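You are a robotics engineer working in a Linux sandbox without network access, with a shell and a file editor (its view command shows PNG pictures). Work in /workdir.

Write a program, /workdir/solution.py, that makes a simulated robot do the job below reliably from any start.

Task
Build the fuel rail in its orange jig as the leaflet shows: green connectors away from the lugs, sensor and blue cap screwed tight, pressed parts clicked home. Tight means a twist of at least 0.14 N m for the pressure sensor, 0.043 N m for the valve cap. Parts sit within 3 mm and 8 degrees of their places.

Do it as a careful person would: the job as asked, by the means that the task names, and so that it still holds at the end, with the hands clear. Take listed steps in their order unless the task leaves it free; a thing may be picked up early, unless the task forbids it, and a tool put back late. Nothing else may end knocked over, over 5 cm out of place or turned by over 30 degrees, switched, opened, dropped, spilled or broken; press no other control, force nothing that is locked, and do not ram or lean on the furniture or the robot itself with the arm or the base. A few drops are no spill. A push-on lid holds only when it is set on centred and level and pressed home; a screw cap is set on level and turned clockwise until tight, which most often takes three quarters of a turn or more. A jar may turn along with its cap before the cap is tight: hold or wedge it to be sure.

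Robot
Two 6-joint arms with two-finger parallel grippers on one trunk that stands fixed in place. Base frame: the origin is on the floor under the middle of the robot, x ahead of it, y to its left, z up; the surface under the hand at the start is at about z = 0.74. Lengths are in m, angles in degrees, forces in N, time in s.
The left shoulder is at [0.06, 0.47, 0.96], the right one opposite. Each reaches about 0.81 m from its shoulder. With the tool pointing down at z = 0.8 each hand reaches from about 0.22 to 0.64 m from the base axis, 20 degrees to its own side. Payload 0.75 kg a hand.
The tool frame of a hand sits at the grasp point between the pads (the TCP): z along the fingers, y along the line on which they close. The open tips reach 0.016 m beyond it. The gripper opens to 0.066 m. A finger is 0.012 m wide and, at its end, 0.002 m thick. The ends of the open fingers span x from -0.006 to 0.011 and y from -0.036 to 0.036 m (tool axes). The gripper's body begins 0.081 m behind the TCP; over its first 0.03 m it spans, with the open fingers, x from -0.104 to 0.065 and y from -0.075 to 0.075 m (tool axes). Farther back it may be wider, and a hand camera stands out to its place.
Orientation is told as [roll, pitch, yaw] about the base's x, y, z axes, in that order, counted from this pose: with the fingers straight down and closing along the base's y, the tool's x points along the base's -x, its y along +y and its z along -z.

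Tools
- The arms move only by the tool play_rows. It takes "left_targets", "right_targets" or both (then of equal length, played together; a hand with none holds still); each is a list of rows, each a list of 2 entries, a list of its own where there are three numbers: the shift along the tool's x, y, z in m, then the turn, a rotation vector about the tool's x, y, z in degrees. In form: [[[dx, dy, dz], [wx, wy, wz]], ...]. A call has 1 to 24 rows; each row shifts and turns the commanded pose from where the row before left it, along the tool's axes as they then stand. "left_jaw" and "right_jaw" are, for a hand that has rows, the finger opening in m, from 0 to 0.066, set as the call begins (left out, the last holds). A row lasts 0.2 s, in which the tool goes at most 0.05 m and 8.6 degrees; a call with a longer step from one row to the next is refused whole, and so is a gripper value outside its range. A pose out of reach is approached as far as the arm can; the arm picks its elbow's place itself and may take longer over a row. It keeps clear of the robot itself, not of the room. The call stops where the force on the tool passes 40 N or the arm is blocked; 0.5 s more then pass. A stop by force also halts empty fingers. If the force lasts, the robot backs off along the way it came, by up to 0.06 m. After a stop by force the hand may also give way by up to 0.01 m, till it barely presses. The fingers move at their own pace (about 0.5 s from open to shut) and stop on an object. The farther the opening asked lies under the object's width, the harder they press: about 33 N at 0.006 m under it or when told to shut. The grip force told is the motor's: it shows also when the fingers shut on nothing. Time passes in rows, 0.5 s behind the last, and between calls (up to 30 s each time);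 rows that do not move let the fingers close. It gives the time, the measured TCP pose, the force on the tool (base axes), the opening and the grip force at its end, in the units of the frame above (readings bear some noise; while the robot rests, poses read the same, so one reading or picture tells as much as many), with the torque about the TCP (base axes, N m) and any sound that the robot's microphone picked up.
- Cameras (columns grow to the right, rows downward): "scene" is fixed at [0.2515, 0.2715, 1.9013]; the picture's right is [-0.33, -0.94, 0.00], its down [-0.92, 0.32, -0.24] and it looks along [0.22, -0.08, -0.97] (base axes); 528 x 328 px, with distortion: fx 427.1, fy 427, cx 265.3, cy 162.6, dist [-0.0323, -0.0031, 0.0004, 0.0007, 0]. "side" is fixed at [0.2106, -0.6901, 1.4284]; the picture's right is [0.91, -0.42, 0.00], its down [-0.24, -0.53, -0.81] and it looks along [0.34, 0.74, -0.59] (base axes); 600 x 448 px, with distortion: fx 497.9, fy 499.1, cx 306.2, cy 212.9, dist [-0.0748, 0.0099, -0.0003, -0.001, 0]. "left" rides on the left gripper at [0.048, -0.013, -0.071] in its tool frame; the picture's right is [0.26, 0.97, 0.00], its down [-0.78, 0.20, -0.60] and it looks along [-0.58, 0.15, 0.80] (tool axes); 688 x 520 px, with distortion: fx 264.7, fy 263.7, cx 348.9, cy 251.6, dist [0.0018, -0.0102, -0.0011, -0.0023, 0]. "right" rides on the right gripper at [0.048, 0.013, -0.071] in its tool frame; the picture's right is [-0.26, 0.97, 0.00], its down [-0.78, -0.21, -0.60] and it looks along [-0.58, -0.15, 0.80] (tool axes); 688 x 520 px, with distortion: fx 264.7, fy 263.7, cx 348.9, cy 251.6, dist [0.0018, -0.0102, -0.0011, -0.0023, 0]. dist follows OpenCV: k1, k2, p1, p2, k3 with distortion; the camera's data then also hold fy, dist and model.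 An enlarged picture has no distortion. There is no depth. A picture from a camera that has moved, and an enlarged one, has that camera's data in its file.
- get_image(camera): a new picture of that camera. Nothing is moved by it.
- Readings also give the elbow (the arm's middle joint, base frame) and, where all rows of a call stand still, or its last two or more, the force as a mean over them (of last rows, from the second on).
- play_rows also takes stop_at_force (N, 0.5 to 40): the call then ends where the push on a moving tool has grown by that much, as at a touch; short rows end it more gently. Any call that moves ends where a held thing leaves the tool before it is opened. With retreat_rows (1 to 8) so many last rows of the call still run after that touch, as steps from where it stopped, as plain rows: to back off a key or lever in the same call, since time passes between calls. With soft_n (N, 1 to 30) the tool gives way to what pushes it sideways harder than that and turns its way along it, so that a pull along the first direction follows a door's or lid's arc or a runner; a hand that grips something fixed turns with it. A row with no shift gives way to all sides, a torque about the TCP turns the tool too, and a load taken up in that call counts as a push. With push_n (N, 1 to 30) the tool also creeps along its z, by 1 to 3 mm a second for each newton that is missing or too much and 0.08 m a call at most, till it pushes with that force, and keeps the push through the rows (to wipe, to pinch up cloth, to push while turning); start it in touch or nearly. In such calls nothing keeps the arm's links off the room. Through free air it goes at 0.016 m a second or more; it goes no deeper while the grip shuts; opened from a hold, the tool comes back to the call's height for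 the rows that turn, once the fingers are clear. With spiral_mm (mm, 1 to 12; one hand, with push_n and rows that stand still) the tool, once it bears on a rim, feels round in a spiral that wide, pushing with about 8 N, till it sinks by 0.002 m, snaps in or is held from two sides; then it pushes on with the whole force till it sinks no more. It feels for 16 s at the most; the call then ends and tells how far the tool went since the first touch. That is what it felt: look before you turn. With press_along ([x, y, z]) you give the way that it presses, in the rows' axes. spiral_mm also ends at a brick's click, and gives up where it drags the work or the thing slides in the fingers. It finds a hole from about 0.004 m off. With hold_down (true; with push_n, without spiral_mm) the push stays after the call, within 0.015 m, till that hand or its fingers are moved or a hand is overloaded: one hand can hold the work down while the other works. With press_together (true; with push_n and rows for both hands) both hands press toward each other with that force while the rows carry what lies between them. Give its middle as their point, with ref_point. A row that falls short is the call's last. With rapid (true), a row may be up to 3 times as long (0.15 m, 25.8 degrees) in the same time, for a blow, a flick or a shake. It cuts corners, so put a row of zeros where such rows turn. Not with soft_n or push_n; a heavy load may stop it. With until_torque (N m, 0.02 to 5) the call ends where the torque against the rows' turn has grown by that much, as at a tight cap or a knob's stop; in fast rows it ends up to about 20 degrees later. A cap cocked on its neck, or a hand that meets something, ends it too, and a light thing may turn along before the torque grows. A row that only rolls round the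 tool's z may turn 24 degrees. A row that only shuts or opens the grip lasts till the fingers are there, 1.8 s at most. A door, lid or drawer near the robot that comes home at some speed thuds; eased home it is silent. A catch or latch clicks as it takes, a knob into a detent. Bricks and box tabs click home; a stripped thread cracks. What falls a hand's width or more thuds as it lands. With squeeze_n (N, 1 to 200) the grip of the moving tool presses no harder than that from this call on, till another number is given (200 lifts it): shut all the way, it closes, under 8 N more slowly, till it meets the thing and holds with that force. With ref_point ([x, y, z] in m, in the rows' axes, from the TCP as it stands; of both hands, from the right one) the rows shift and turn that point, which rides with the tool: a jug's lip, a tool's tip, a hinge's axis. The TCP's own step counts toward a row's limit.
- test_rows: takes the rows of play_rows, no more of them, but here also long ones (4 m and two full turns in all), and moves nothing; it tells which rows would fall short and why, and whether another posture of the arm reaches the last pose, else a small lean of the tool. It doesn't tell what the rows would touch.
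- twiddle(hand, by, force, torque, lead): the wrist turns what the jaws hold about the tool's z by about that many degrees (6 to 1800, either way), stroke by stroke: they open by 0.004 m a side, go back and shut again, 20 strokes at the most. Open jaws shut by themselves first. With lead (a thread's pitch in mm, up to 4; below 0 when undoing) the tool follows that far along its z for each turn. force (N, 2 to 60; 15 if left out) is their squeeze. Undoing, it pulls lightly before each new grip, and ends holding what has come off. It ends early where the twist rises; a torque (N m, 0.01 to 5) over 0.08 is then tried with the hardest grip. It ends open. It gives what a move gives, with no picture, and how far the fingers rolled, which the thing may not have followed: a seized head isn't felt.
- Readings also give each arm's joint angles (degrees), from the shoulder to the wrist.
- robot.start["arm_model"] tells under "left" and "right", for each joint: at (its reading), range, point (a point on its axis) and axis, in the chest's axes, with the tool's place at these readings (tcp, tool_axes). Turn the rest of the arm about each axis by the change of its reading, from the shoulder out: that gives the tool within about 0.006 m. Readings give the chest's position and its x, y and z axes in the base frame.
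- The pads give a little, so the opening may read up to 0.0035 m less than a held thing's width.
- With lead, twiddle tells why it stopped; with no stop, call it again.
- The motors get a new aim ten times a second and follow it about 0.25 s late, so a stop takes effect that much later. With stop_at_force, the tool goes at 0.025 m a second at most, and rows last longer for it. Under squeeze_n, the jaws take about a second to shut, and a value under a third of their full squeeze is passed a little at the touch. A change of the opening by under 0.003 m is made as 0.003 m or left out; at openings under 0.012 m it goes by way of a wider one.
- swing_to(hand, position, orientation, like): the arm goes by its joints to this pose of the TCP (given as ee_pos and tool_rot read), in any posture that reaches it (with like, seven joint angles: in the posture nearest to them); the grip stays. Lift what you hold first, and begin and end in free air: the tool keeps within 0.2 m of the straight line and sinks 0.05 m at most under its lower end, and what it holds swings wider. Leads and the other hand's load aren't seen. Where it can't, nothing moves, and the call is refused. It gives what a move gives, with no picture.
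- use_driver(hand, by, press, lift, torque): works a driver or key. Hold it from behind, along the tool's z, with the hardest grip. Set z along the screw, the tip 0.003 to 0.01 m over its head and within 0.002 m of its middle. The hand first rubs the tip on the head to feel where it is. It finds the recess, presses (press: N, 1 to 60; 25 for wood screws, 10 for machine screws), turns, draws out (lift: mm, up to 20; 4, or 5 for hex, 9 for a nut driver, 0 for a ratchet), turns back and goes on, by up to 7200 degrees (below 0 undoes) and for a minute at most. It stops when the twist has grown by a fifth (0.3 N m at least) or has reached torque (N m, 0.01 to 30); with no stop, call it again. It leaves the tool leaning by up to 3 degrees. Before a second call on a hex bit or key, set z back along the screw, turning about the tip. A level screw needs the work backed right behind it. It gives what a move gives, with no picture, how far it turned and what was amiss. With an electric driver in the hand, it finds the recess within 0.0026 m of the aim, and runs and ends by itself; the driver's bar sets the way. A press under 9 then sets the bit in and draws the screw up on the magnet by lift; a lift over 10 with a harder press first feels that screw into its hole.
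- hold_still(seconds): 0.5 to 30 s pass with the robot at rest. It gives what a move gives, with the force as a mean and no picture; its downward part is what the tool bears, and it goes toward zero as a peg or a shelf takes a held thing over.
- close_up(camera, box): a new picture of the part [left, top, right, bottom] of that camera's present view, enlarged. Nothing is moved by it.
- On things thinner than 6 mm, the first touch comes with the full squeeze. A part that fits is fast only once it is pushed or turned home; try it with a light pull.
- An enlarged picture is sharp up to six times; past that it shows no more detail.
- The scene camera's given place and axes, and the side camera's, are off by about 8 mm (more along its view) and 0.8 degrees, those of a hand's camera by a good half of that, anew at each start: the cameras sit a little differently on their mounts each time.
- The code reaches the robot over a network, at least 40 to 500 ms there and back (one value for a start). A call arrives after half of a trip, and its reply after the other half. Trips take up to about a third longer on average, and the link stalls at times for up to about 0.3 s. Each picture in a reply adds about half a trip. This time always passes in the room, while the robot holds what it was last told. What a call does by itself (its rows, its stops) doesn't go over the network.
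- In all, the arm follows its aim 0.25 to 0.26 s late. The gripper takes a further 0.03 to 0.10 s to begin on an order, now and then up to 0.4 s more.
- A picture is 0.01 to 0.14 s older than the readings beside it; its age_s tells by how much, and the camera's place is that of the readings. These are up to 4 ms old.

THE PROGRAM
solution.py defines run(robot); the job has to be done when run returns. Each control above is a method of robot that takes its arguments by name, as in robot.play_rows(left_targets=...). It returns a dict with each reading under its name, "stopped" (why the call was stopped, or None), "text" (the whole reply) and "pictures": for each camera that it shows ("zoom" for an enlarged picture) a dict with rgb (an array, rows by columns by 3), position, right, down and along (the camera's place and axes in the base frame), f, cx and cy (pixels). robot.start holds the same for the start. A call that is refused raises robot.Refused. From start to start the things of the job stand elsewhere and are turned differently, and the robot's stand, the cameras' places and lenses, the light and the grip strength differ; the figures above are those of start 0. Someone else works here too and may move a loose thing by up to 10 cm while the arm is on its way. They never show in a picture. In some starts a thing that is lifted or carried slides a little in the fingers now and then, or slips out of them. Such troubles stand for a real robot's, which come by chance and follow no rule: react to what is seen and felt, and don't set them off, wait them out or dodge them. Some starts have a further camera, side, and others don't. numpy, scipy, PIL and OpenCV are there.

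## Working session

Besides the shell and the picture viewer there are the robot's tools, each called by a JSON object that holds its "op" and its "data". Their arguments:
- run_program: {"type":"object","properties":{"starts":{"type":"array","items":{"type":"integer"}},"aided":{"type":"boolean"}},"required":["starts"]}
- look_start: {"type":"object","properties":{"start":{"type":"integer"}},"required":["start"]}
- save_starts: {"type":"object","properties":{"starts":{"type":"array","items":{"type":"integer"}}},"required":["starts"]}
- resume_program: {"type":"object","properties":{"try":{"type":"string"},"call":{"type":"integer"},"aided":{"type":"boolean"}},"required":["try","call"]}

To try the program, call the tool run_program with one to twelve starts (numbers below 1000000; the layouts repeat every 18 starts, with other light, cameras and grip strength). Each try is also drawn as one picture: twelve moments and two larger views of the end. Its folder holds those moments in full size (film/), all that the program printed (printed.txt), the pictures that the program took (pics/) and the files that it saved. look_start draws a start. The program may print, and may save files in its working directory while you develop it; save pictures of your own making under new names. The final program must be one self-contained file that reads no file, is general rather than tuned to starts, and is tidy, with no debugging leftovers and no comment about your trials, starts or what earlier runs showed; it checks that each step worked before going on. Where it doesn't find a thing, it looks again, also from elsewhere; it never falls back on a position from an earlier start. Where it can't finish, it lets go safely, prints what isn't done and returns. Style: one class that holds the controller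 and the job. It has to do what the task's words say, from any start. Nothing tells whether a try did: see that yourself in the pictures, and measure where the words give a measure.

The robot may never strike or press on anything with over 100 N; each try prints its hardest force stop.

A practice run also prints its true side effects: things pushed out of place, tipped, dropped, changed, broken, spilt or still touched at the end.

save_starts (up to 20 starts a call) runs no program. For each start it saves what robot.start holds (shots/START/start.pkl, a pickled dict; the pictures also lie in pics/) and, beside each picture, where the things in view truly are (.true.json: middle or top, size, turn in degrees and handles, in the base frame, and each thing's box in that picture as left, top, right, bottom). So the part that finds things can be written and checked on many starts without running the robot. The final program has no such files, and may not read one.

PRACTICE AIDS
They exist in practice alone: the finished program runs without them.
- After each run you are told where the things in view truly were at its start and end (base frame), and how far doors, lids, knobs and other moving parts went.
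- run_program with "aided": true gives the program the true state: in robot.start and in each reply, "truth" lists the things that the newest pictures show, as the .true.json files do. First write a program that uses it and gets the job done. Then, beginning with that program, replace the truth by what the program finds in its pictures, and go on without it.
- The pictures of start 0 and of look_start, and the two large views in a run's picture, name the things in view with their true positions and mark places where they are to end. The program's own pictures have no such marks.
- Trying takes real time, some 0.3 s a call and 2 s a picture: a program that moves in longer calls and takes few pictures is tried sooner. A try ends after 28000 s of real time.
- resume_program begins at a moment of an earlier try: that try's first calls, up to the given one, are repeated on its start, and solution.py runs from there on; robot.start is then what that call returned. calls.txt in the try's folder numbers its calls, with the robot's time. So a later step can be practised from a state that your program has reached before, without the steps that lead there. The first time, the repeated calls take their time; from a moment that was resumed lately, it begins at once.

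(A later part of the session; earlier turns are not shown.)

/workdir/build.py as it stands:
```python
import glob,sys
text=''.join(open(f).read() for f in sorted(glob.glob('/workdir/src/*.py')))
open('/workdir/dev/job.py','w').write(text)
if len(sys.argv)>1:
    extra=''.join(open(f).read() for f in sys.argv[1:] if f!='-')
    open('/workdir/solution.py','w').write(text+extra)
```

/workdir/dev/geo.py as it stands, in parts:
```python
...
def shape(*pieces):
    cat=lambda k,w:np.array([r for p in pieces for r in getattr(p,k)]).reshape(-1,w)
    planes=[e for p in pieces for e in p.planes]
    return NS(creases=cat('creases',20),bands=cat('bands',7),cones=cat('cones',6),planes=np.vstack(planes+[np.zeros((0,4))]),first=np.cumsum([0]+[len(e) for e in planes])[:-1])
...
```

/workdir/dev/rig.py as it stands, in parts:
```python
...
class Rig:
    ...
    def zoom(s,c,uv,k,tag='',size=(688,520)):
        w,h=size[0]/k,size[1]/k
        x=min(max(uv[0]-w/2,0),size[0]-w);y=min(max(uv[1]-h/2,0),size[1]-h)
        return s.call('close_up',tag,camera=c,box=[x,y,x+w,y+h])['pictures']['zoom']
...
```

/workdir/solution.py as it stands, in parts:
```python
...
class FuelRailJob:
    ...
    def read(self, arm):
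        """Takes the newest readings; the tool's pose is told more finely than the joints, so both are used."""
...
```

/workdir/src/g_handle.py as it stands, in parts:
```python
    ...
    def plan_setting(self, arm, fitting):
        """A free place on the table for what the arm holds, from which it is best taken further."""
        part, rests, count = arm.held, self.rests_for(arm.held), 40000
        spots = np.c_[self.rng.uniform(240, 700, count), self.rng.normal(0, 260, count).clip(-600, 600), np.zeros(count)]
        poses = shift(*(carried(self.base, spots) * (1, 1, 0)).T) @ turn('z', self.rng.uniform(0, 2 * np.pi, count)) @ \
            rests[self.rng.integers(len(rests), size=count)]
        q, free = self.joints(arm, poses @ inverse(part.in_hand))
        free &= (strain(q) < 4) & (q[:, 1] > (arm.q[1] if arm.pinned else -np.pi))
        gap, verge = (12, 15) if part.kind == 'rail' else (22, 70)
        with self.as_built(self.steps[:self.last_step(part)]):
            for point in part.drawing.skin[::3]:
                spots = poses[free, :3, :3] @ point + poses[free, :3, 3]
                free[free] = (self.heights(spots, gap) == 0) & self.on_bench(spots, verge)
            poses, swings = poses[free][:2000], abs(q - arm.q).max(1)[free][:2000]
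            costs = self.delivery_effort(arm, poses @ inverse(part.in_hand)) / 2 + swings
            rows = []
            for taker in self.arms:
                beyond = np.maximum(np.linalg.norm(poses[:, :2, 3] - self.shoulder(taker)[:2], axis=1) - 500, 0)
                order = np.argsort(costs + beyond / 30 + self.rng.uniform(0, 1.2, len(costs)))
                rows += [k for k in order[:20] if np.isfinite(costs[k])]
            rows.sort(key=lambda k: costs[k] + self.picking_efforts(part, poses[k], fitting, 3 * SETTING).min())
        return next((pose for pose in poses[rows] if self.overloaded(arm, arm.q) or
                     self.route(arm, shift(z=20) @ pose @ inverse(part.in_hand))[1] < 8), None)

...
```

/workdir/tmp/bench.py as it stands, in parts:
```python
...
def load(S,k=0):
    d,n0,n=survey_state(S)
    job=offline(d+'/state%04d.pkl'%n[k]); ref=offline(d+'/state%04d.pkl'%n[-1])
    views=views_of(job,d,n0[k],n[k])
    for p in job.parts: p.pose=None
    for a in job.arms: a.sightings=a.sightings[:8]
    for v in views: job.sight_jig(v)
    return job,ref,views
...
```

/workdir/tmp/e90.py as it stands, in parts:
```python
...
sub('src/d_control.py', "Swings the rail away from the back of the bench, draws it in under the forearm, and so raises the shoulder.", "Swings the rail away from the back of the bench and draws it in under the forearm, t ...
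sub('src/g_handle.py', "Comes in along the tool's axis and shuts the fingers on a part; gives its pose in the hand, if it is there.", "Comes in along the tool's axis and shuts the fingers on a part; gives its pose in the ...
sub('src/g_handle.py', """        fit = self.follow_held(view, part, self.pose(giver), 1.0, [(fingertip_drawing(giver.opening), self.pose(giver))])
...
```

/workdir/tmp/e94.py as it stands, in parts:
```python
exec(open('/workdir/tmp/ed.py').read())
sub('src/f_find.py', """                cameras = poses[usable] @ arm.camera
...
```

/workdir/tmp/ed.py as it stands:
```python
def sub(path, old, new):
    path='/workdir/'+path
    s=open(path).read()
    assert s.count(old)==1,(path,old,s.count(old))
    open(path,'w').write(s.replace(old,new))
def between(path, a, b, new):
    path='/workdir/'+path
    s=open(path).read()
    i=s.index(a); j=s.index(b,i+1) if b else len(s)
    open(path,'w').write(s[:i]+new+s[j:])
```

```bash
cd /workdir && python3 - <<'E'
exec(open('/workdir/tmp/ed.py').read())
sub('src/g_handle.py','''        spots = np.c_[self.rng.uniform(240, 700, count), self.rng.normal(0, 260, count).clip(-600, 600), np.zeros(count)]
''','''        ahead, aside = self.rng.uniform(240, 700, count), self.rng.normal(0, 260, count).clip(-600, 600)
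        spots = np.c_[ahead, aside, np.zeros(count)]
''')
E
python3 build.py && python3 build.py - && awk 'length>120' solution.py | wc -l && python3 -m py_compile solution.py && diff solution.py runs/064_start310/solution.py; sed -n '/def plan_setting/,/q, free/p' solution.py; cp -r src src_bak15
```

```text
0
1018,1020c1018,1019
<         """Which points are over the bench: it lies right before the robot, with the jig midway between its ends."""
<         ahead = carried(inverse(self.base), points)[..., 0]
<         return (ahead > 200 + margin) & (ahead < 820 - margin) & (abs(points[..., 0]) < 690 - margin)
---
>         x, y, _ = np.moveaxis(carried(inverse(self.base), points), -1, 0)
>         return (x > 200 + margin) & (x < 820 - margin) & (abs(y) < 690 - margin)
1399c1398
<         return bool(self.on_bench(point, -12)) and self.barred[row, column] == 0
---
>         return bool(self.on_bench(point)) and self.barred[row, column] == 0
1726,1727c1725
<         ahead, aside = self.rng.uniform(240, 700, count), self.rng.normal(0, 260, count).clip(-600, 600)
<         spots = np.c_[ahead, aside, np.zeros(count)]
---
>         spots = np.c_[self.rng.uniform(240, 700, count), self.rng.normal(0, 260, count), np.zeros(count)]
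    def plan_setting(self, arm, fitting):
        """A free place on the table for what the arm holds, from which it is best taken further."""
        part, rests, count = arm.held, self.rests_for(arm.held), 40000
        ahead, aside = self.rng.uniform(240, 700, count), self.rng.normal(0, 260, count).clip(-600, 600)
        spots = np.c_[ahead, aside, np.zeros(count)]
        poses = shift(*(carried(self.base, spots) * (1, 1, 0)).T) @ turn('z', self.rng.uniform(0, 2 * np.pi, count)) @ \
            rests[self.rng.integers(len(rests), size=count)]
        q, free = self.joints(arm, poses @ inverse(part.in_hand))
```

{"op": "run_program", "data": {"starts": [312,313,314,315,316,317,318,319,320,321]}}

```text
start 312: the program ran to its end; ended at 1903 s after 958 calls; force stops 0; side effects: none; picture: runs/065_start312/film.png
truly, at the start (base frame, m): fuel rail middle [0.595, -0.223, 0.769], turned -93.0 degrees; cushion ring middle [0.323, -0.197, 0.745], turned -93.0 degrees; nozzle cap middle [0.65, 0.071, 0.749], turned -86.0 degrees; cushion ring middle [0.329, 0.163, 0.745], turned -36.0 degrees; nozzle cap middle [0.699, 0.193, 0.749], turned -117.0 degrees; cushion ring middle [0.272, 0.307, 0.745], turned 96.0 degrees; nozzle cap middle [0.523, 0.081, 0.749], turned -4.0 degrees; cushion ring middle [0.296, -0.072, 0.745], turned -48.0 degrees; nozzle cap middle [0.396, 0.198, 0.749], turned 85.0 degrees; fuel injector middle [0.485, -0.099, 0.756], turned 85.0 degrees; fuel injector middle [0.334, -0.207, 0.748], turned -167.0 degrees; fuel injector middle [0.425, 0.35, 0.748], turned 74.0 degrees; fuel injector middle [0.565, 0.345, 0.748], turned 162.0 degrees; pressure sensor middle [0.462, -0.496, 0.752], turned 61.0 degrees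; pulse damper middle [0.402, -0.389, 0.756], turned 166.0 degrees; mounting bush middle [0.528, -0.481, 0.749], turned -128.0 degrees
truly, at the end (base frame, m): fuel rail middle [0.468, -0.15, 0.795], turned -90.0 degrees; cushion ring middle [0.455, -0.011, 0.847], turned -135.0 degrees; nozzle cap middle [0.455, -0.29, 0.861], turned -130.0 degrees; cushion ring middle [0.455, -0.197, 0.847], turned -55.0 degrees; nozzle cap middle [0.454, -0.197, 0.861], turned -161.0 degrees; cushion ring middle [0.455, -0.29, 0.847], turned 34.0 degrees; nozzle cap middle [0.455, -0.011, 0.861], turned -4.0 degrees; cushion ring middle [0.455, -0.104, 0.847], turned -94.0 degrees; nozzle cap middle [0.455, -0.104, 0.861], turned 69.0 degrees; fuel injector middle [0.445, -0.104, 0.826], turned -90.0 degrees; fuel injector middle [0.445, -0.29, 0.826], turned -90.0 degrees; fuel injector middle [0.445, -0.197, 0.826], turned -90.0 degrees; fuel injector middle [0.445, -0.011, 0.826], turned -91.0 degrees; pressure sensor middle [0.455, -0.15, 0.808], turned -150.0 degrees; pulse damper middle [0.455, -0.243, 0.801], turned 11.0 degrees; mounting bush middle [0.481, -0.057, 0.779], turned 100.0 degrees
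The fuel rail is built.

start 313: the program ran to its end; ended at 1863 s after 946 calls; force stops 0; side effects: none; picture: runs/065_start313/film.png
truly, at the start (base frame, m): fuel rail middle [0.578, -0.081, 0.769], turned -88.0 degrees; cushion ring middle [0.283, 0.048, 0.745], turned -125.0 degrees; nozzle cap middle [0.562, 0.355, 0.749], turned 1.0 degrees; cushion ring middle [0.355, 0.14, 0.745], turned -27.0 degrees; nozzle cap middle [0.563, 0.415, 0.749], turned -169.0 degrees; cushion ring middle [0.4, 0.173, 0.745], turned 180.0 degrees; nozzle cap middle [0.741, 0.311, 0.749], turned 37.0 degrees; cushion ring middle [0.334, 0.258, 0.745], turned 73.0 degrees; nozzle cap middle [0.444, 0.185, 0.749], turned -90.0 degrees; fuel injector middle [0.443, 0.333, 0.748], turned -84.0 degrees; fuel injector middle [0.55, 0.32, 0.748], turned 59.0 degrees; fuel injector middle [0.672, 0.263, 0.748], turned 42.0 degrees; fuel injector middle [0.657, 0.347, 0.748], turned -45.0 degrees; pressure sensor middle [0.481, -0.501, 0.752], turned 38.0 degrees; pulse damper middle [0.376, -0.143, 0.756], turned 40.0 degrees; mounting bush middle [0.689, -0.294, 0.749], turned 151.0 degrees
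truly, at the end (base frame, m): fuel rail middle [0.468, -0.051, 0.795], turned -90.0 degrees; cushion ring middle [0.455, -0.005, 0.847], turned -135.0 degrees; nozzle cap middle [0.455, 0.089, 0.861], turned 59.0 degrees; cushion ring middle [0.455, -0.097, 0.847], turned -47.0 degrees; nozzle cap middle [0.455, -0.004, 0.861], turned 130.0 degrees; cushion ring middle [0.455, -0.19, 0.847], turned 116.0 degrees; nozzle cap middle [0.454, -0.19, 0.861], turned -68.0 degrees; cushion ring middle [0.454, 0.089, 0.847], turned 11.0 degrees; nozzle cap middle [0.455, -0.097, 0.861], turned 159.0 degrees; fuel injector middle [0.445, -0.004, 0.826], turned -92.0 degrees; fuel injector middle [0.445, 0.089, 0.826], turned -89.0 degrees; fuel injector middle [0.445, -0.19, 0.826], turned -90.0 degrees; fuel injector middle [0.445, -0.097, 0.826], turned -90.0 degrees; pressure sensor middle [0.455, -0.051, 0.808], turned 121.0 degrees; pulse damper middle [0.455, -0.144, 0.801], turned 166.0 degrees; mounting bush middle [0.481, -0.144, 0.779], turned -56.0 degrees
The fuel rail is built.

start 314: the program ran to its end; ended at 1886 s after 985 calls; force stops 0; side effects: none; picture: runs/065_start314/film.png
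truly, at the start (base frame, m): fuel rail middle [0.588, 0.05, 0.769], turned -90.0 degrees; cushion ring middle [0.35, 0.344, 0.745], turned -51.0 degrees; nozzle cap middle [0.551, 0.533, 0.749], turned -102.0 degrees; cushion ring middle [0.348, 0.504, 0.745], turned -22.0 degrees; nozzle cap middle [0.531, 0.123, 0.749], turned 22.0 degrees; cushion ring middle [0.77, 0.387, 0.745], turned 81.0 degrees; nozzle cap middle [0.571, 0.389, 0.749], turned -117.0 degrees; cushion ring middle [0.71, 0.283, 0.745], turned -121.0 degrees; nozzle cap middle [0.671, 0.36, 0.749], turned 66.0 degrees; fuel injector middle [0.355, 0.25, 0.748], turned 154.0 degrees; fuel injector middle [0.515, 0.0, 0.756], turned 2.0 degrees; fuel injector middle [0.354, 0.443, 0.748], turned 3.0 degrees; fuel injector middle [0.625, 0.263, 0.748], turned -13.0 degrees; pressure sensor middle [0.329, -0.043, 0.752], turned 166.0 degrees; pulse damper middle [0.359, -0.168, 0.756], turned -88.0 degrees; mounting bush middle [0.448, -0.076, 0.757], turned -134.0 degrees
truly, at the end (base frame, m): fuel rail middle [0.468, 0.05, 0.795], turned -90.0 degrees; cushion ring middle [0.455, 0.097, 0.847], turned 0.0 degrees; nozzle cap middle [0.454, 0.19, 0.861], turned -101.0 degrees; cushion ring middle [0.455, 0.189, 0.847], turned -17.0 degrees; nozzle cap middle [0.454, -0.09, 0.861], turned 8.0 degrees; cushion ring middle [0.454, -0.09, 0.847], turned 33.0 degrees; nozzle cap middle [0.455, 0.097, 0.861], turned -71.0 degrees; cushion ring middle [0.455, 0.004, 0.847], turned -118.0 degrees; nozzle cap middle [0.455, 0.004, 0.861], turned 35.0 degrees; fuel injector middle [0.445, 0.004, 0.826], turned -90.0 degrees; fuel injector middle [0.445, 0.19, 0.826], turned -90.0 degrees; fuel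 injector middle [0.445, 0.097, 0.826], turned -90.0 degrees; fuel injector middle [0.445, -0.089, 0.826], turned -90.0 degrees; pressure sensor middle [0.455, 0.05, 0.808], turned 150.0 degrees; pulse damper middle [0.455, -0.043, 0.801], turned -87.0 degrees; mounting bush middle [0.481, 0.143, 0.779], turned -169.0 degrees
The fuel rail is built.

start 315: the program ran to its end; ended at 2156 s after 1069 calls; force stops 0; side effects: none; picture: runs/065_start315/film.png
truly, at the start (base frame, m): fuel rail middle [0.628, 0.07, 0.769], turned -100.0 degrees; cushion ring middle [0.374, 0.533, 0.745], turned -67.0 degrees; nozzle cap middle [0.329, 0.337, 0.749], turned -116.0 degrees; cushion ring middle [0.758, 0.55, 0.745], turned -1.0 degrees; nozzle cap middle [0.305, 0.3, 0.749], turned 164.0 degrees; cushion ring middle [0.68, 0.597, 0.745], turned -180.0 degrees; nozzle cap middle [0.326, 0.412, 0.749], turned 170.0 degrees; cushion ring middle [0.34, 0.16, 0.745], turned 161.0 degrees; nozzle cap middle [0.413, 0.34, 0.749], turned 99.0 degrees; fuel injector middle [0.683, 0.338, 0.748], turned -60.0 degrees; fuel injector middle [0.488, 0.155, 0.756], turned 73.0 degrees; fuel injector middle [0.713, 0.477, 0.748], turned -40.0 degrees; fuel injector middle [0.296, 0.46, 0.748], turned 165.0 degrees; pressure sensor middle [0.522, -0.029, 0.76], turned 95.0 degrees; pulse damper middle [0.603, -0.147, 0.756], turned -161.0 degrees; mounting bush middle [0.708, -0.196, 0.749], turned 57.0 degrees
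truly, at the end (base frame, m): fuel rail middle [0.518, 0.101, 0.795], turned -90.0 degrees; cushion ring middle [0.505, 0.147, 0.847], turned -177.0 degrees; nozzle cap middle [0.504, 0.055, 0.861], turned -72.0 degrees; cushion ring middle [0.504, -0.039, 0.847], turned 45.0 degrees; nozzle cap middle [0.505, 0.147, 0.861], turned -124.0 degrees; cushion ring middle [0.505, 0.054, 0.847], turned 128.0 degrees; nozzle cap middle [0.504, -0.039, 0.861], turned 97.0 degrees; cushion ring middle [0.506, 0.24, 0.847], turned -165.0 degrees; nozzle cap middle [0.505, 0.24, 0.861], turned 116.0 degrees; fuel injector middle [0.495, 0.054, 0.826], turned -90.0 degrees; fuel injector middle [0.496, 0.24, 0.826], turned -90.0 degrees; fuel injector middle [0.495, -0.039, 0.826], turned -90.0 degrees; fuel injector middle [0.496, 0.147, 0.826], turned -90.0 degrees; pressure sensor middle [0.505, 0.101, 0.808], turned 165.0 degrees; pulse damper middle [0.505, 0.008, 0.801], turned -19.0 degrees; mounting bush middle [0.531, 0.008, 0.779], turned -158.0 degrees
The fuel rail is built.

start 316: the program ran to its end; ended at 2397 s after 1081 calls; force stops 0; side effects: none; picture: runs/065_start316/film.png
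truly, at the start (base frame, m): fuel rail middle [0.652, -0.174, 0.769], turned 91.0 degrees; cushion ring middle [0.504, 0.037, 0.745], turned -158.0 degrees; nozzle cap middle [0.623, 0.048, 0.749], turned 44.0 degrees; cushion ring middle [0.353, 0.13, 0.745], turned -41.0 degrees; nozzle cap middle [0.547, 0.052, 0.749], turned 83.0 degrees; cushion ring middle [0.488, 0.156, 0.745], turned -31.0 degrees; nozzle cap middle [0.604, 0.207, 0.749], turned 102.0 degrees; cushion ring middle [0.562, 0.175, 0.745], turned -149.0 degrees; nozzle cap middle [0.51, 0.2, 0.749], turned 151.0 degrees; fuel injector middle [0.721, 0.273, 0.748], turned 28.0 degrees; fuel injector middle [0.474, -0.139, 0.756], turned -150.0 degrees; fuel injector middle [0.406, -0.001, 0.748], turned -52.0 degrees; fuel injector middle [0.324, 0.137, 0.753], turned 123.0 degrees; pressure sensor middle [0.513, -0.329, 0.76], turned 81.0 degrees; pulse damper middle [0.52, -0.263, 0.764], turned -66.0 degrees; mounting bush middle [0.606, -0.332, 0.749], turned 97.0 degrees
truly, at the end (base frame, m): fuel rail middle [0.518, -0.201, 0.795], turned -90.0 degrees; cushion ring middle [0.505, -0.34, 0.847], turned -170.0 degrees; nozzle cap middle [0.505, -0.34, 0.861], turned 1.0 degrees; cushion ring middle [0.505, -0.154, 0.847], turned -85.0 degrees; nozzle cap middle [0.504, -0.247, 0.861], turned 52.0 degrees; cushion ring middle [0.505, -0.061, 0.847], turned -63.0 degrees; nozzle cap middle [0.504, -0.154, 0.861], turned -18.0 degrees; cushion ring middle [0.505, -0.247, 0.847], turned 159.0 degrees; nozzle cap middle [0.505, -0.061, 0.861], turned 107.0 degrees; fuel injector middle [0.495, -0.34, 0.826], turned -89.0 degrees; fuel injector middle [0.495, -0.061, 0.826], turned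 -90.0 degrees; fuel injector middle [0.495, -0.154, 0.826], turned -90.0 degrees; fuel injector middle [0.495, -0.247, 0.826], turned -90.0 degrees; pressure sensor middle [0.505, -0.201, 0.808], turned 36.0 degrees; pulse damper middle [0.505, -0.294, 0.801], turned -65.0 degrees; mounting bush middle [0.531, -0.108, 0.779], turned 34.0 degrees
The fuel rail is built.

start 317: the program ran to its end; ended at 2236 s after 1022 calls; force stops 0; side effects: none; picture: runs/065_start317/film.png
truly, at the start (base frame, m): fuel rail middle [0.602, 0.027, 0.769], turned -84.0 degrees; cushion ring middle [0.596, 0.443, 0.745], turned -53.0 degrees; nozzle cap middle [0.482, 0.544, 0.749], turned -52.0 degrees; cushion ring middle [0.683, 0.382, 0.745], turned 48.0 degrees; nozzle cap middle [0.602, 0.292, 0.749], turned -56.0 degrees; cushion ring middle [0.35, 0.167, 0.745], turned 157.0 degrees; nozzle cap middle [0.259, 0.295, 0.749], turned -12.0 degrees; cushion ring middle [0.667, 0.46, 0.745], turned 8.0 degrees; nozzle cap middle [0.359, 0.396, 0.749], turned 179.0 degrees; fuel injector middle [0.495, 0.248, 0.756], turned 0.0 degrees; fuel injector middle [0.329, 0.287, 0.748], turned 119.0 degrees; fuel injector middle [0.446, 0.402, 0.748], turned 94.0 degrees; fuel injector middle [0.711, 0.377, 0.754], turned -10.0 degrees; pressure sensor middle [0.441, -0.191, 0.752], turned 38.0 degrees; pulse damper middle [0.633, -0.272, 0.756], turned -61.0 degrees; mounting bush middle [0.52, -0.189, 0.749], turned -1.0 degrees
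truly, at the end (base frame, m): fuel rail middle [0.468, 0.05, 0.795], turned -90.0 degrees; cushion ring middle [0.454, 0.097, 0.847], turned -88.0 degrees; nozzle cap middle [0.455, 0.19, 0.861], turned -83.0 degrees; cushion ring middle [0.455, -0.089, 0.847], turned -57.0 degrees; nozzle cap middle [0.455, 0.004, 0.861], turned -86.0 degrees; cushion ring middle [0.455, 0.19, 0.847], turned 180.0 degrees; nozzle cap middle [0.455, -0.089, 0.861], turned -41.0 degrees; cushion ring middle [0.455, 0.004, 0.847], turned -46.0 degrees; nozzle cap middle [0.454, 0.097, 0.861], turned -151.0 degrees; fuel injector middle [0.445, 0.004, 0.826], turned -91.0 degrees; fuel injector middle [0.445, 0.097, 0.826], turned -90.0 degrees; fuel injector middle [0.445, 0.19, 0.826], turned -90.0 degrees; fuel injector middle [0.445, -0.089, 0.826], turned -89.0 degrees; pressure sensor middle [0.455, 0.05, 0.808], turned -59.0 degrees; pulse damper middle [0.455, -0.043, 0.801], turned -16.0 degrees; mounting bush middle [0.481, 0.143, 0.779], turned -1.0 degrees
The fuel rail is built.

start 318: the program ran to its end; ended at 1901 s after 991 calls; force stops 0; side effects: none; picture: runs/065_start318/film.png
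truly, at the start (base frame, m): fuel rail middle [0.604, -0.041, 0.769], turned -89.0 degrees; cushion ring middle [0.587, 0.258, 0.745], turned 170.0 degrees; nozzle cap middle [0.452, 0.23, 0.749], turned -80.0 degrees; cushion ring middle [0.69, 0.294, 0.745], turned 36.0 degrees; nozzle cap middle [0.553, 0.092, 0.749], turned -19.0 degrees; cushion ring middle [0.403, 0.02, 0.745], turned 127.0 degrees; nozzle cap middle [0.651, 0.192, 0.749], turned -110.0 degrees; cushion ring middle [0.257, 0.033, 0.745], turned -80.0 degrees; nozzle cap middle [0.321, 0.355, 0.749], turned 42.0 degrees; fuel injector middle [0.454, 0.31, 0.748], turned -120.0 degrees; fuel injector middle [0.377, 0.211, 0.749], turned 146.0 degrees; fuel injector middle [0.538, 0.046, 0.748], turned 169.0 degrees; fuel injector middle [0.46, 0.127, 0.753], turned 80.0 degrees; pressure sensor middle [0.498, -0.134, 0.76], turned 26.0 degrees; pulse damper middle [0.418, -0.461, 0.756], turned -67.0 degrees; mounting bush middle [0.588, -0.446, 0.749], turned 79.0 degrees
truly, at the end (base frame, m): fuel rail middle [0.468, -0.101, 0.795], turned -90.0 degrees; cushion ring middle [0.455, 0.039, 0.847], turned 135.0 degrees; nozzle cap middle [0.455, 0.038, 0.861], turned -35.0 degrees; cushion ring middle [0.455, -0.147, 0.847], turned -27.0 degrees; nozzle cap middle [0.454, -0.147, 0.861], turned -86.0 degrees; cushion ring middle [0.455, -0.241, 0.847], turned 72.0 degrees; nozzle cap middle [0.454, -0.24, 0.861], turned 167.0 degrees; cushion ring middle [0.455, -0.054, 0.847], turned -147.0 degrees; nozzle cap middle [0.455, -0.054, 0.861], turned -3.0 degrees; fuel injector middle [0.445, 0.039, 0.826], turned -90.0 degrees; fuel injector middle [0.445, -0.054, 0.826], turned -92.0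 degrees; fuel injector middle [0.445, -0.24, 0.826], turned -90.0 degrees; fuel injector middle [0.445, -0.147, 0.826], turned -90.0 degrees; pressure sensor middle [0.455, -0.101, 0.808], turned 44.0 degrees; pulse damper middle [0.455, -0.194, 0.801], turned -37.0 degrees; mounting bush middle [0.481, -0.194, 0.779], turned 170.0 degrees
The fuel rail is built.

start 319: the program ran to its end; ended at 2025 s after 1011 calls; force stops 0; side effects: none; picture: runs/065_start319/film.png
truly, at the start (base frame, m): fuel rail middle [0.581, -0.111, 0.769], turned 80.0 degrees; cushion ring middle [0.556, 0.354, 0.745], turned 108.0 degrees; nozzle cap middle [0.329, 0.05, 0.749], turned 34.0 degrees; cushion ring middle [0.462, 0.193, 0.745], turned -94.0 degrees; nozzle cap middle [0.603, 0.271, 0.749], turned 86.0 degrees; cushion ring middle [0.356, 0.194, 0.745], turned -29.0 degrees; nozzle cap middle [0.53, 0.18, 0.749], turned 140.0 degrees; cushion ring middle [0.479, 0.256, 0.745], turned 130.0 degrees; nozzle cap middle [0.635, 0.183, 0.749], turned -46.0 degrees; fuel injector middle [0.39, -0.031, 0.75], turned -154.0 degrees; fuel injector middle [0.464, 0.196, 0.758], turned 94.0 degrees; fuel injector middle [0.31, 0.233, 0.748], turned 33.0 degrees; fuel injector middle [0.383, 0.334, 0.748], turned 115.0 degrees; pressure sensor middle [0.559, -0.556, 0.752], turned 66.0 degrees; pulse damper middle [0.494, -0.591, 0.756], turned 129.0 degrees; mounting bush middle [0.451, -0.479, 0.749], turned 2.0 degrees
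truly, at the end (base frame, m): fuel rail middle [0.469, -0.15, 0.795], turned -90.0 degrees; cushion ring middle [0.455, -0.011, 0.847], turned 105.0 degrees; nozzle cap middle [0.454, -0.01, 0.861], turned 19.0 degrees; cushion ring middle [0.455, -0.104, 0.847], turned -121.0 degrees; nozzle cap middle [0.455, -0.197, 0.861], turned 26.0 degrees; cushion ring middle [0.456, -0.197, 0.847], turned -59.0 degrees; nozzle cap middle [0.455, -0.103, 0.861], turned 97.0 degrees; cushion ring middle [0.455, -0.29, 0.847], turned 60.0 degrees; nozzle cap middle [0.455, -0.29, 0.861], turned -105.0 degrees; fuel injector middle [0.446, -0.29, 0.826], turned -90.0 degrees; fuel injector middle [0.445, -0.104, 0.826], turned -90.0 degrees; fuel injector middle [0.446, -0.197, 0.826], turned -90.0 degrees; fuel injector middle [0.445, -0.01, 0.826], turned -91.0 degrees; pressure sensor middle [0.455, -0.15, 0.808], turned -10.0 degrees; pulse damper middle [0.455, -0.243, 0.801], turned 129.0 degrees; mounting bush middle [0.481, -0.243, 0.779], turned -172.0 degrees
The fuel rail is built.

start 320: the program ran to its end; ended at 2053 s after 994 calls; force stops 0; side effects: none; picture: runs/065_start320/film.png
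truly, at the start (base frame, m): fuel rail middle [0.638, -0.203, 0.769], turned -94.0 degrees; cushion ring middle [0.384, 0.18, 0.745], turned -18.0 degrees; nozzle cap middle [0.481, 0.243, 0.749], turned 131.0 degrees; cushion ring middle [0.624, 0.169, 0.745], turned -86.0 degrees; nozzle cap middle [0.601, 0.322, 0.749], turned 91.0 degrees; cushion ring middle [0.522, 0.034, 0.745], turned -59.0 degrees; nozzle cap middle [0.254, -0.096, 0.749], turned 140.0 degrees; cushion ring middle [0.55, 0.208, 0.745], turned -138.0 degrees; nozzle cap middle [0.331, -0.047, 0.749], turned 87.0 degrees; fuel injector middle [0.405, -0.078, 0.748], turned -82.0 degrees; fuel injector middle [0.391, -0.23, 0.748], turned -62.0 degrees; fuel injector middle [0.725, 0.227, 0.748], turned -143.0 degrees; fuel injector middle [0.534, -0.059, 0.756], turned -163.0 degrees; pressure sensor middle [0.49, -0.592, 0.752], turned -24.0 degrees; pulse damper middle [0.662, -0.436, 0.756], turned -94.0 degrees; mounting bush middle [0.44, -0.572, 0.749], turned 24.0 degrees
truly, at the end (base frame, m): fuel rail middle [0.518, -0.201, 0.795], turned -90.0 degrees; cushion ring middle [0.505, -0.154, 0.847], turned -59.0 degrees; nozzle cap middle [0.504, -0.247, 0.861], turned 104.0 degrees; cushion ring middle [0.505, -0.34, 0.847], turned -102.0 degrees; nozzle cap middle [0.505, -0.34, 0.861], turned 46.0 degrees; cushion ring middle [0.505, -0.247, 0.847], turned -79.0 degrees; nozzle cap middle [0.505, -0.154, 0.861], turned 80.0 degrees; cushion ring middle [0.505, -0.061, 0.847], turned -170.0 degrees; nozzle cap middle [0.505, -0.061, 0.861], turned 56.0 degrees; fuel injector middle [0.495, -0.154, 0.826], turned -90.0 degrees; fuel injector middle [0.495, -0.247, 0.826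], turned -90.0 degrees; fuel injector middle [0.495, -0.34, 0.826], turned -90.0 degrees; fuel injector middle [0.495, -0.061, 0.826], turned -90.0 degrees; pressure sensor middle [0.505, -0.201, 0.808], turned 78.0 degrees; pulse damper middle [0.505, -0.294, 0.801], turned -33.0 degrees; mounting bush middle [0.531, -0.108, 0.779], turned -146.0 degrees
The fuel rail is built.

start 321: the program ran to its end; ended at 1744 s after 927 calls; force stops 0; side effects: none; picture: runs/065_start321/film.png
truly, at the start (base frame, m): fuel rail middle [0.617, 0.098, 0.769], turned -89.0 degrees; cushion ring middle [0.293, 0.447, 0.745], turned -150.0 degrees; nozzle cap middle [0.6, 0.48, 0.749], turned 71.0 degrees; cushion ring middle [0.503, 0.538, 0.745], turned -99.0 degrees; nozzle cap middle [0.594, 0.334, 0.749], turned -24.0 degrees; cushion ring middle [0.587, 0.593, 0.745], turned -10.0 degrees; nozzle cap middle [0.306, 0.491, 0.749], turned -63.0 degrees; cushion ring middle [0.692, 0.559, 0.745], turned -36.0 degrees; nozzle cap middle [0.316, 0.349, 0.749], turned 14.0 degrees; fuel injector middle [0.43, 0.347, 0.756], turned -21.0 degrees; fuel injector middle [0.516, 0.348, 0.755], turned -17.0 degrees; fuel injector middle [0.677, 0.517, 0.748], turned -60.0 degrees; fuel injector middle [0.517, 0.199, 0.755], turned 3.0 degrees; pressure sensor middle [0.375, -0.124, 0.752], turned 149.0 degrees; pulse damper middle [0.657, -0.217, 0.756], turned -116.0 degrees; mounting bush middle [0.416, 0.158, 0.757], turned 56.0 degrees
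truly, at the end (base frame, m): fuel rail middle [0.468, 0.151, 0.795], turned -90.0 degrees; cushion ring middle [0.455, 0.104, 0.847], turned 122.0 degrees; nozzle cap middle [0.455, 0.011, 0.861], turned 11.0 degrees; cushion ring middle [0.455, 0.29, 0.847], turned -87.0 degrees; nozzle cap middle [0.454, 0.29, 0.861], turned -9.0 degrees; cushion ring middle [0.455, 0.197, 0.847], turned -11.0 degrees; nozzle cap middle [0.454, 0.104, 0.861], turned -137.0 degrees; cushion ring middle [0.455, 0.011, 0.847], turned -91.0 degrees; nozzle cap middle [0.454, 0.197, 0.861], turned -13.0 degrees; fuel injector middle [0.445, 0.197, 0.826], turned -90.0 degrees; fuel injector middle [0.445, 0.29, 0.826], turned -89.0 degrees; fuel injector middle [0.445, 0.104, 0.826], turned -90.0 degrees; fuel injector middle [0.445, 0.011, 0.826], turned -90.0 degrees; pressure sensor middle [0.455, 0.151, 0.808], turned 150.0 degrees; pulse damper middle [0.455, 0.058, 0.801], turned -131.0 degrees; mounting bush middle [0.481, 0.058, 0.779], turned -58.0 degrees
The fuel rail is built.
```

```bash
cd /workdir && python3 - <<'E'
import glob,cv2,numpy as np
ims=[]
for d in sorted(glob.glob('runs/065_*')):
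    im=cv2.imread(sorted(glob.glob(d+'/film/*.png'))[-1]); print(d,im.shape,open(d+'/printed.txt').read().strip()[-90:])
E
```

```text
runs/065_start312 (400, 640, 3) The fuel rail is built.
runs/065_start313 (400, 640, 3) The fuel rail is built.
runs/065_start314 (400, 640, 3) The fuel rail is built.
runs/065_start315 (400, 640, 3) The fuel rail is built.
runs/065_start316 (400, 640, 3) The fuel rail is built.
runs/065_start317 (400, 640, 3) The fuel rail is built.
runs/065_start318 (400, 640, 3) The fuel rail is built.
runs/065_start319 (400, 640, 3) The fuel rail is built.
runs/065_start320 (400, 640, 3) The fuel rail is built.
runs/065_start321 (400, 640, 3) The fuel rail is built.
```

```bash
cd /workdir && cmp solution.py runs/065_start321/solution.py && echo same && python3 - <<'E'
import glob,cv2,numpy as np
ims=[]
for d in sorted(glob.glob('runs/065_*')):
    im=cv2.imread(sorted(glob.glob(d+'/film/*.png'))[-1])
    h=cv2.cvtColor(im,cv2.COLOR_BGR2HSV); m=((h[...,0]>55)&(h[...,0]<85)&(h[...,1]>130)&(h[...,2]>50)); m[:120]=0
    ys,xs=np.nonzero(m); cx,cy=int(np.median(xs)),int(np.median(ys))
    c=cv2.getRectSubPix(im,(215,165),(cx+8,cy)); c=cv2.resize(c,None,fx=2,fy=2,interpolation=cv2.INTER_CUBIC)
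    cv2.putText(c,d[-3:],(4,18),0,0.6,(0,255,255),2); ims.append(c)
while len(ims)%4: ims.append(np.zeros_like(ims[0]))
cv2.imwrite('tmp/ends.png',np.vstack([np.hstack(ims[i:i+4]) for i in range(0,len(ims),4)]))
E
```

```text
same
```

View /workdir/tmp/ends.png

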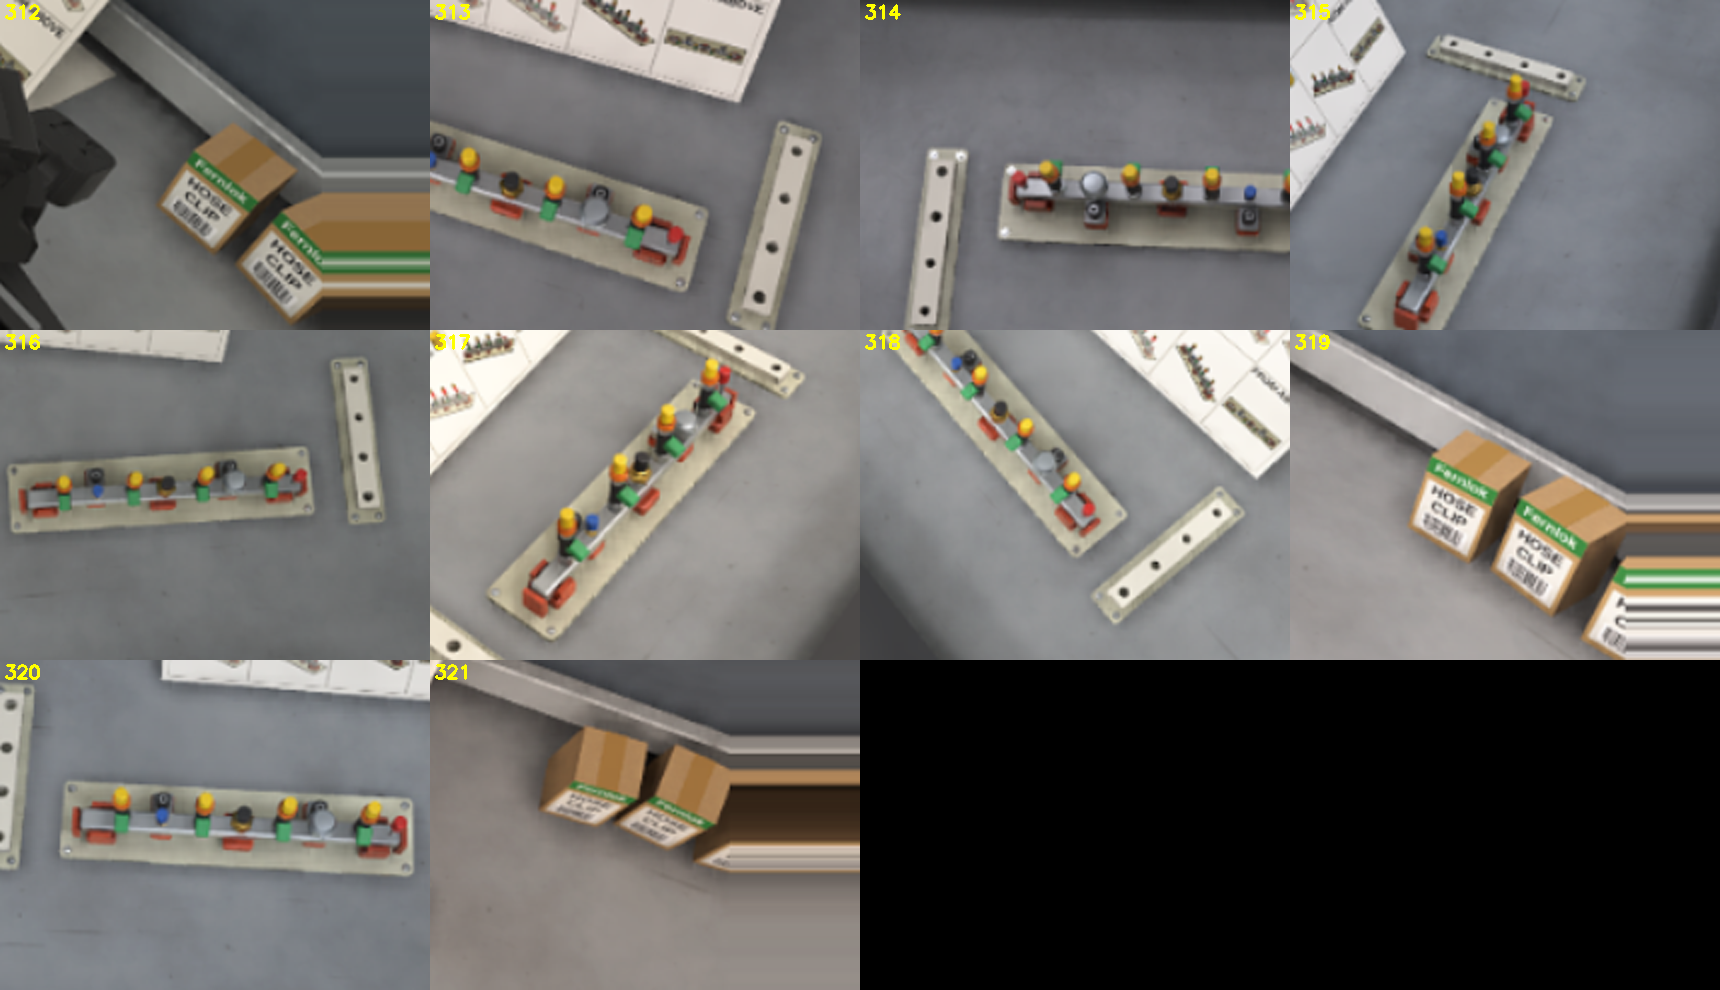

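```bash
cd /workdir && python3 - <<'E'
import glob,cv2,numpy as np
ims=[]
for s in (312,319,321,315):
    im=cv2.imread(sorted(glob.glob(f'runs/065_start{s}/film/*.png'))[-1])
    c=cv2.resize(cv2.getRectSubPix(im,(400,270),(320,215)),None,fx=2,fy=2,interpolation=cv2.INTER_CUBIC)
    cv2.putText(c,str(s),(4,18),0,0.6,(0,255,255),2); ims.append(c)
cv2.imwrite('tmp/ends.png',np.vstack([np.hstack(ims[i:i+2]) for i in (0,2)]))
E
```

```text
(no output)
```

View /workdir/tmp/ends.png

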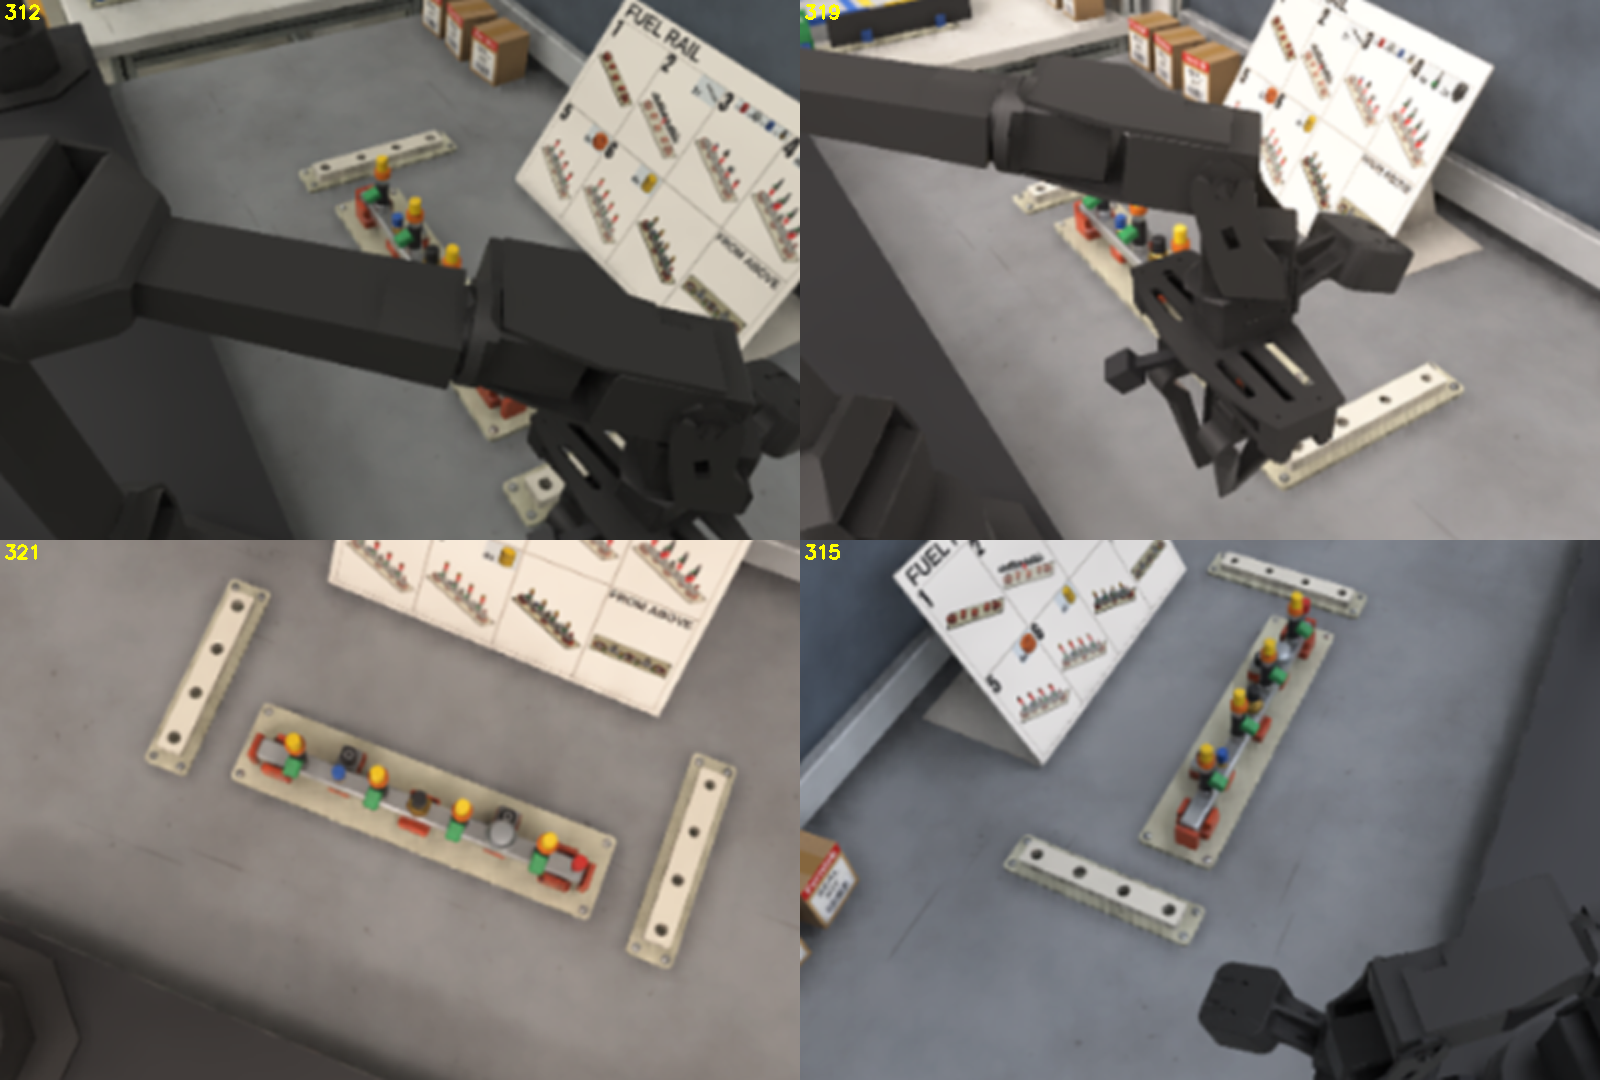

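```bash
cd /workdir && python3 - <<'E'
import glob,cv2,json,numpy as np
rows=[]
for s,y0 in ((312,-0.150),(319,-0.150)):
    ims=[]
    for name,P in (('inlet',(0.455,y0-0.185,0.81)),('bush a',(0.481,y0-0.093,0.785)),('bush b',(0.481,y0+0.093,0.785))):
        for f in sorted(glob.glob(f'runs/065_start{s}/pics/*zoom.json'),key=lambda f:-int(f.split('/')[-1].split('_')[0])):
            d=json.load(open(f)); v=np.array(P)-d['position']; a=v@d['along']
            if a<=0 or np.linalg.norm(v)>0.28 or (name!='inlet' and v[0]>0.06 and abs(v[1])<0.03): continue
            u=d['cx']+d['f']*(v@d['right'])/a; w=d['cy']+d['f']*(v@d['down'])/a
            im=cv2.imread(f.replace('.json','.png')); H,W=im.shape[:2]
            if 0.12*W<u<0.88*W and 0.1*H<w<0.62*H: break
        im=cv2.resize(im,(460,350)); cv2.putText(im,f'{s} {name} {f.split("/")[-1][:4]}',(4,18),0,0.6,(0,255,255),2); ims.append(im)
    rows.append(np.hstack(ims))
cv2.imwrite('tmp/ends.png',np.vstack(rows))
E
```

```text
(no output)
```

View /workdir/tmp/ends.png

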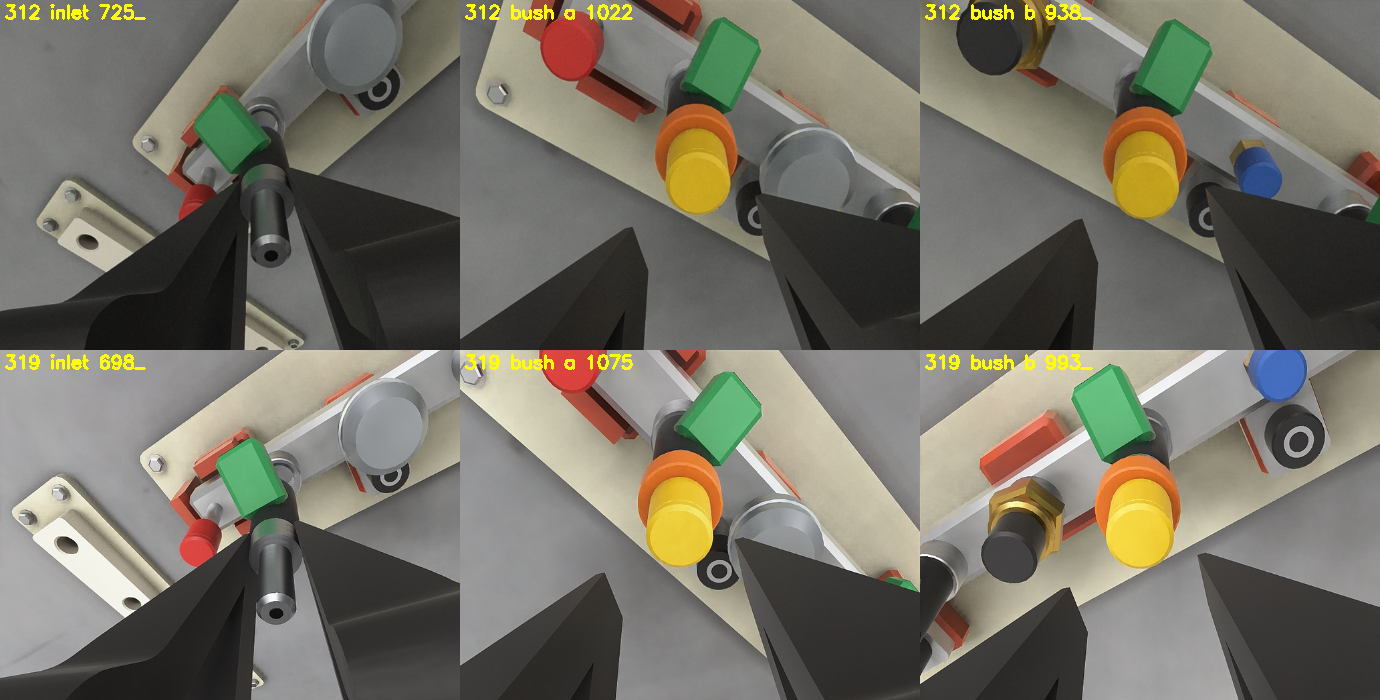

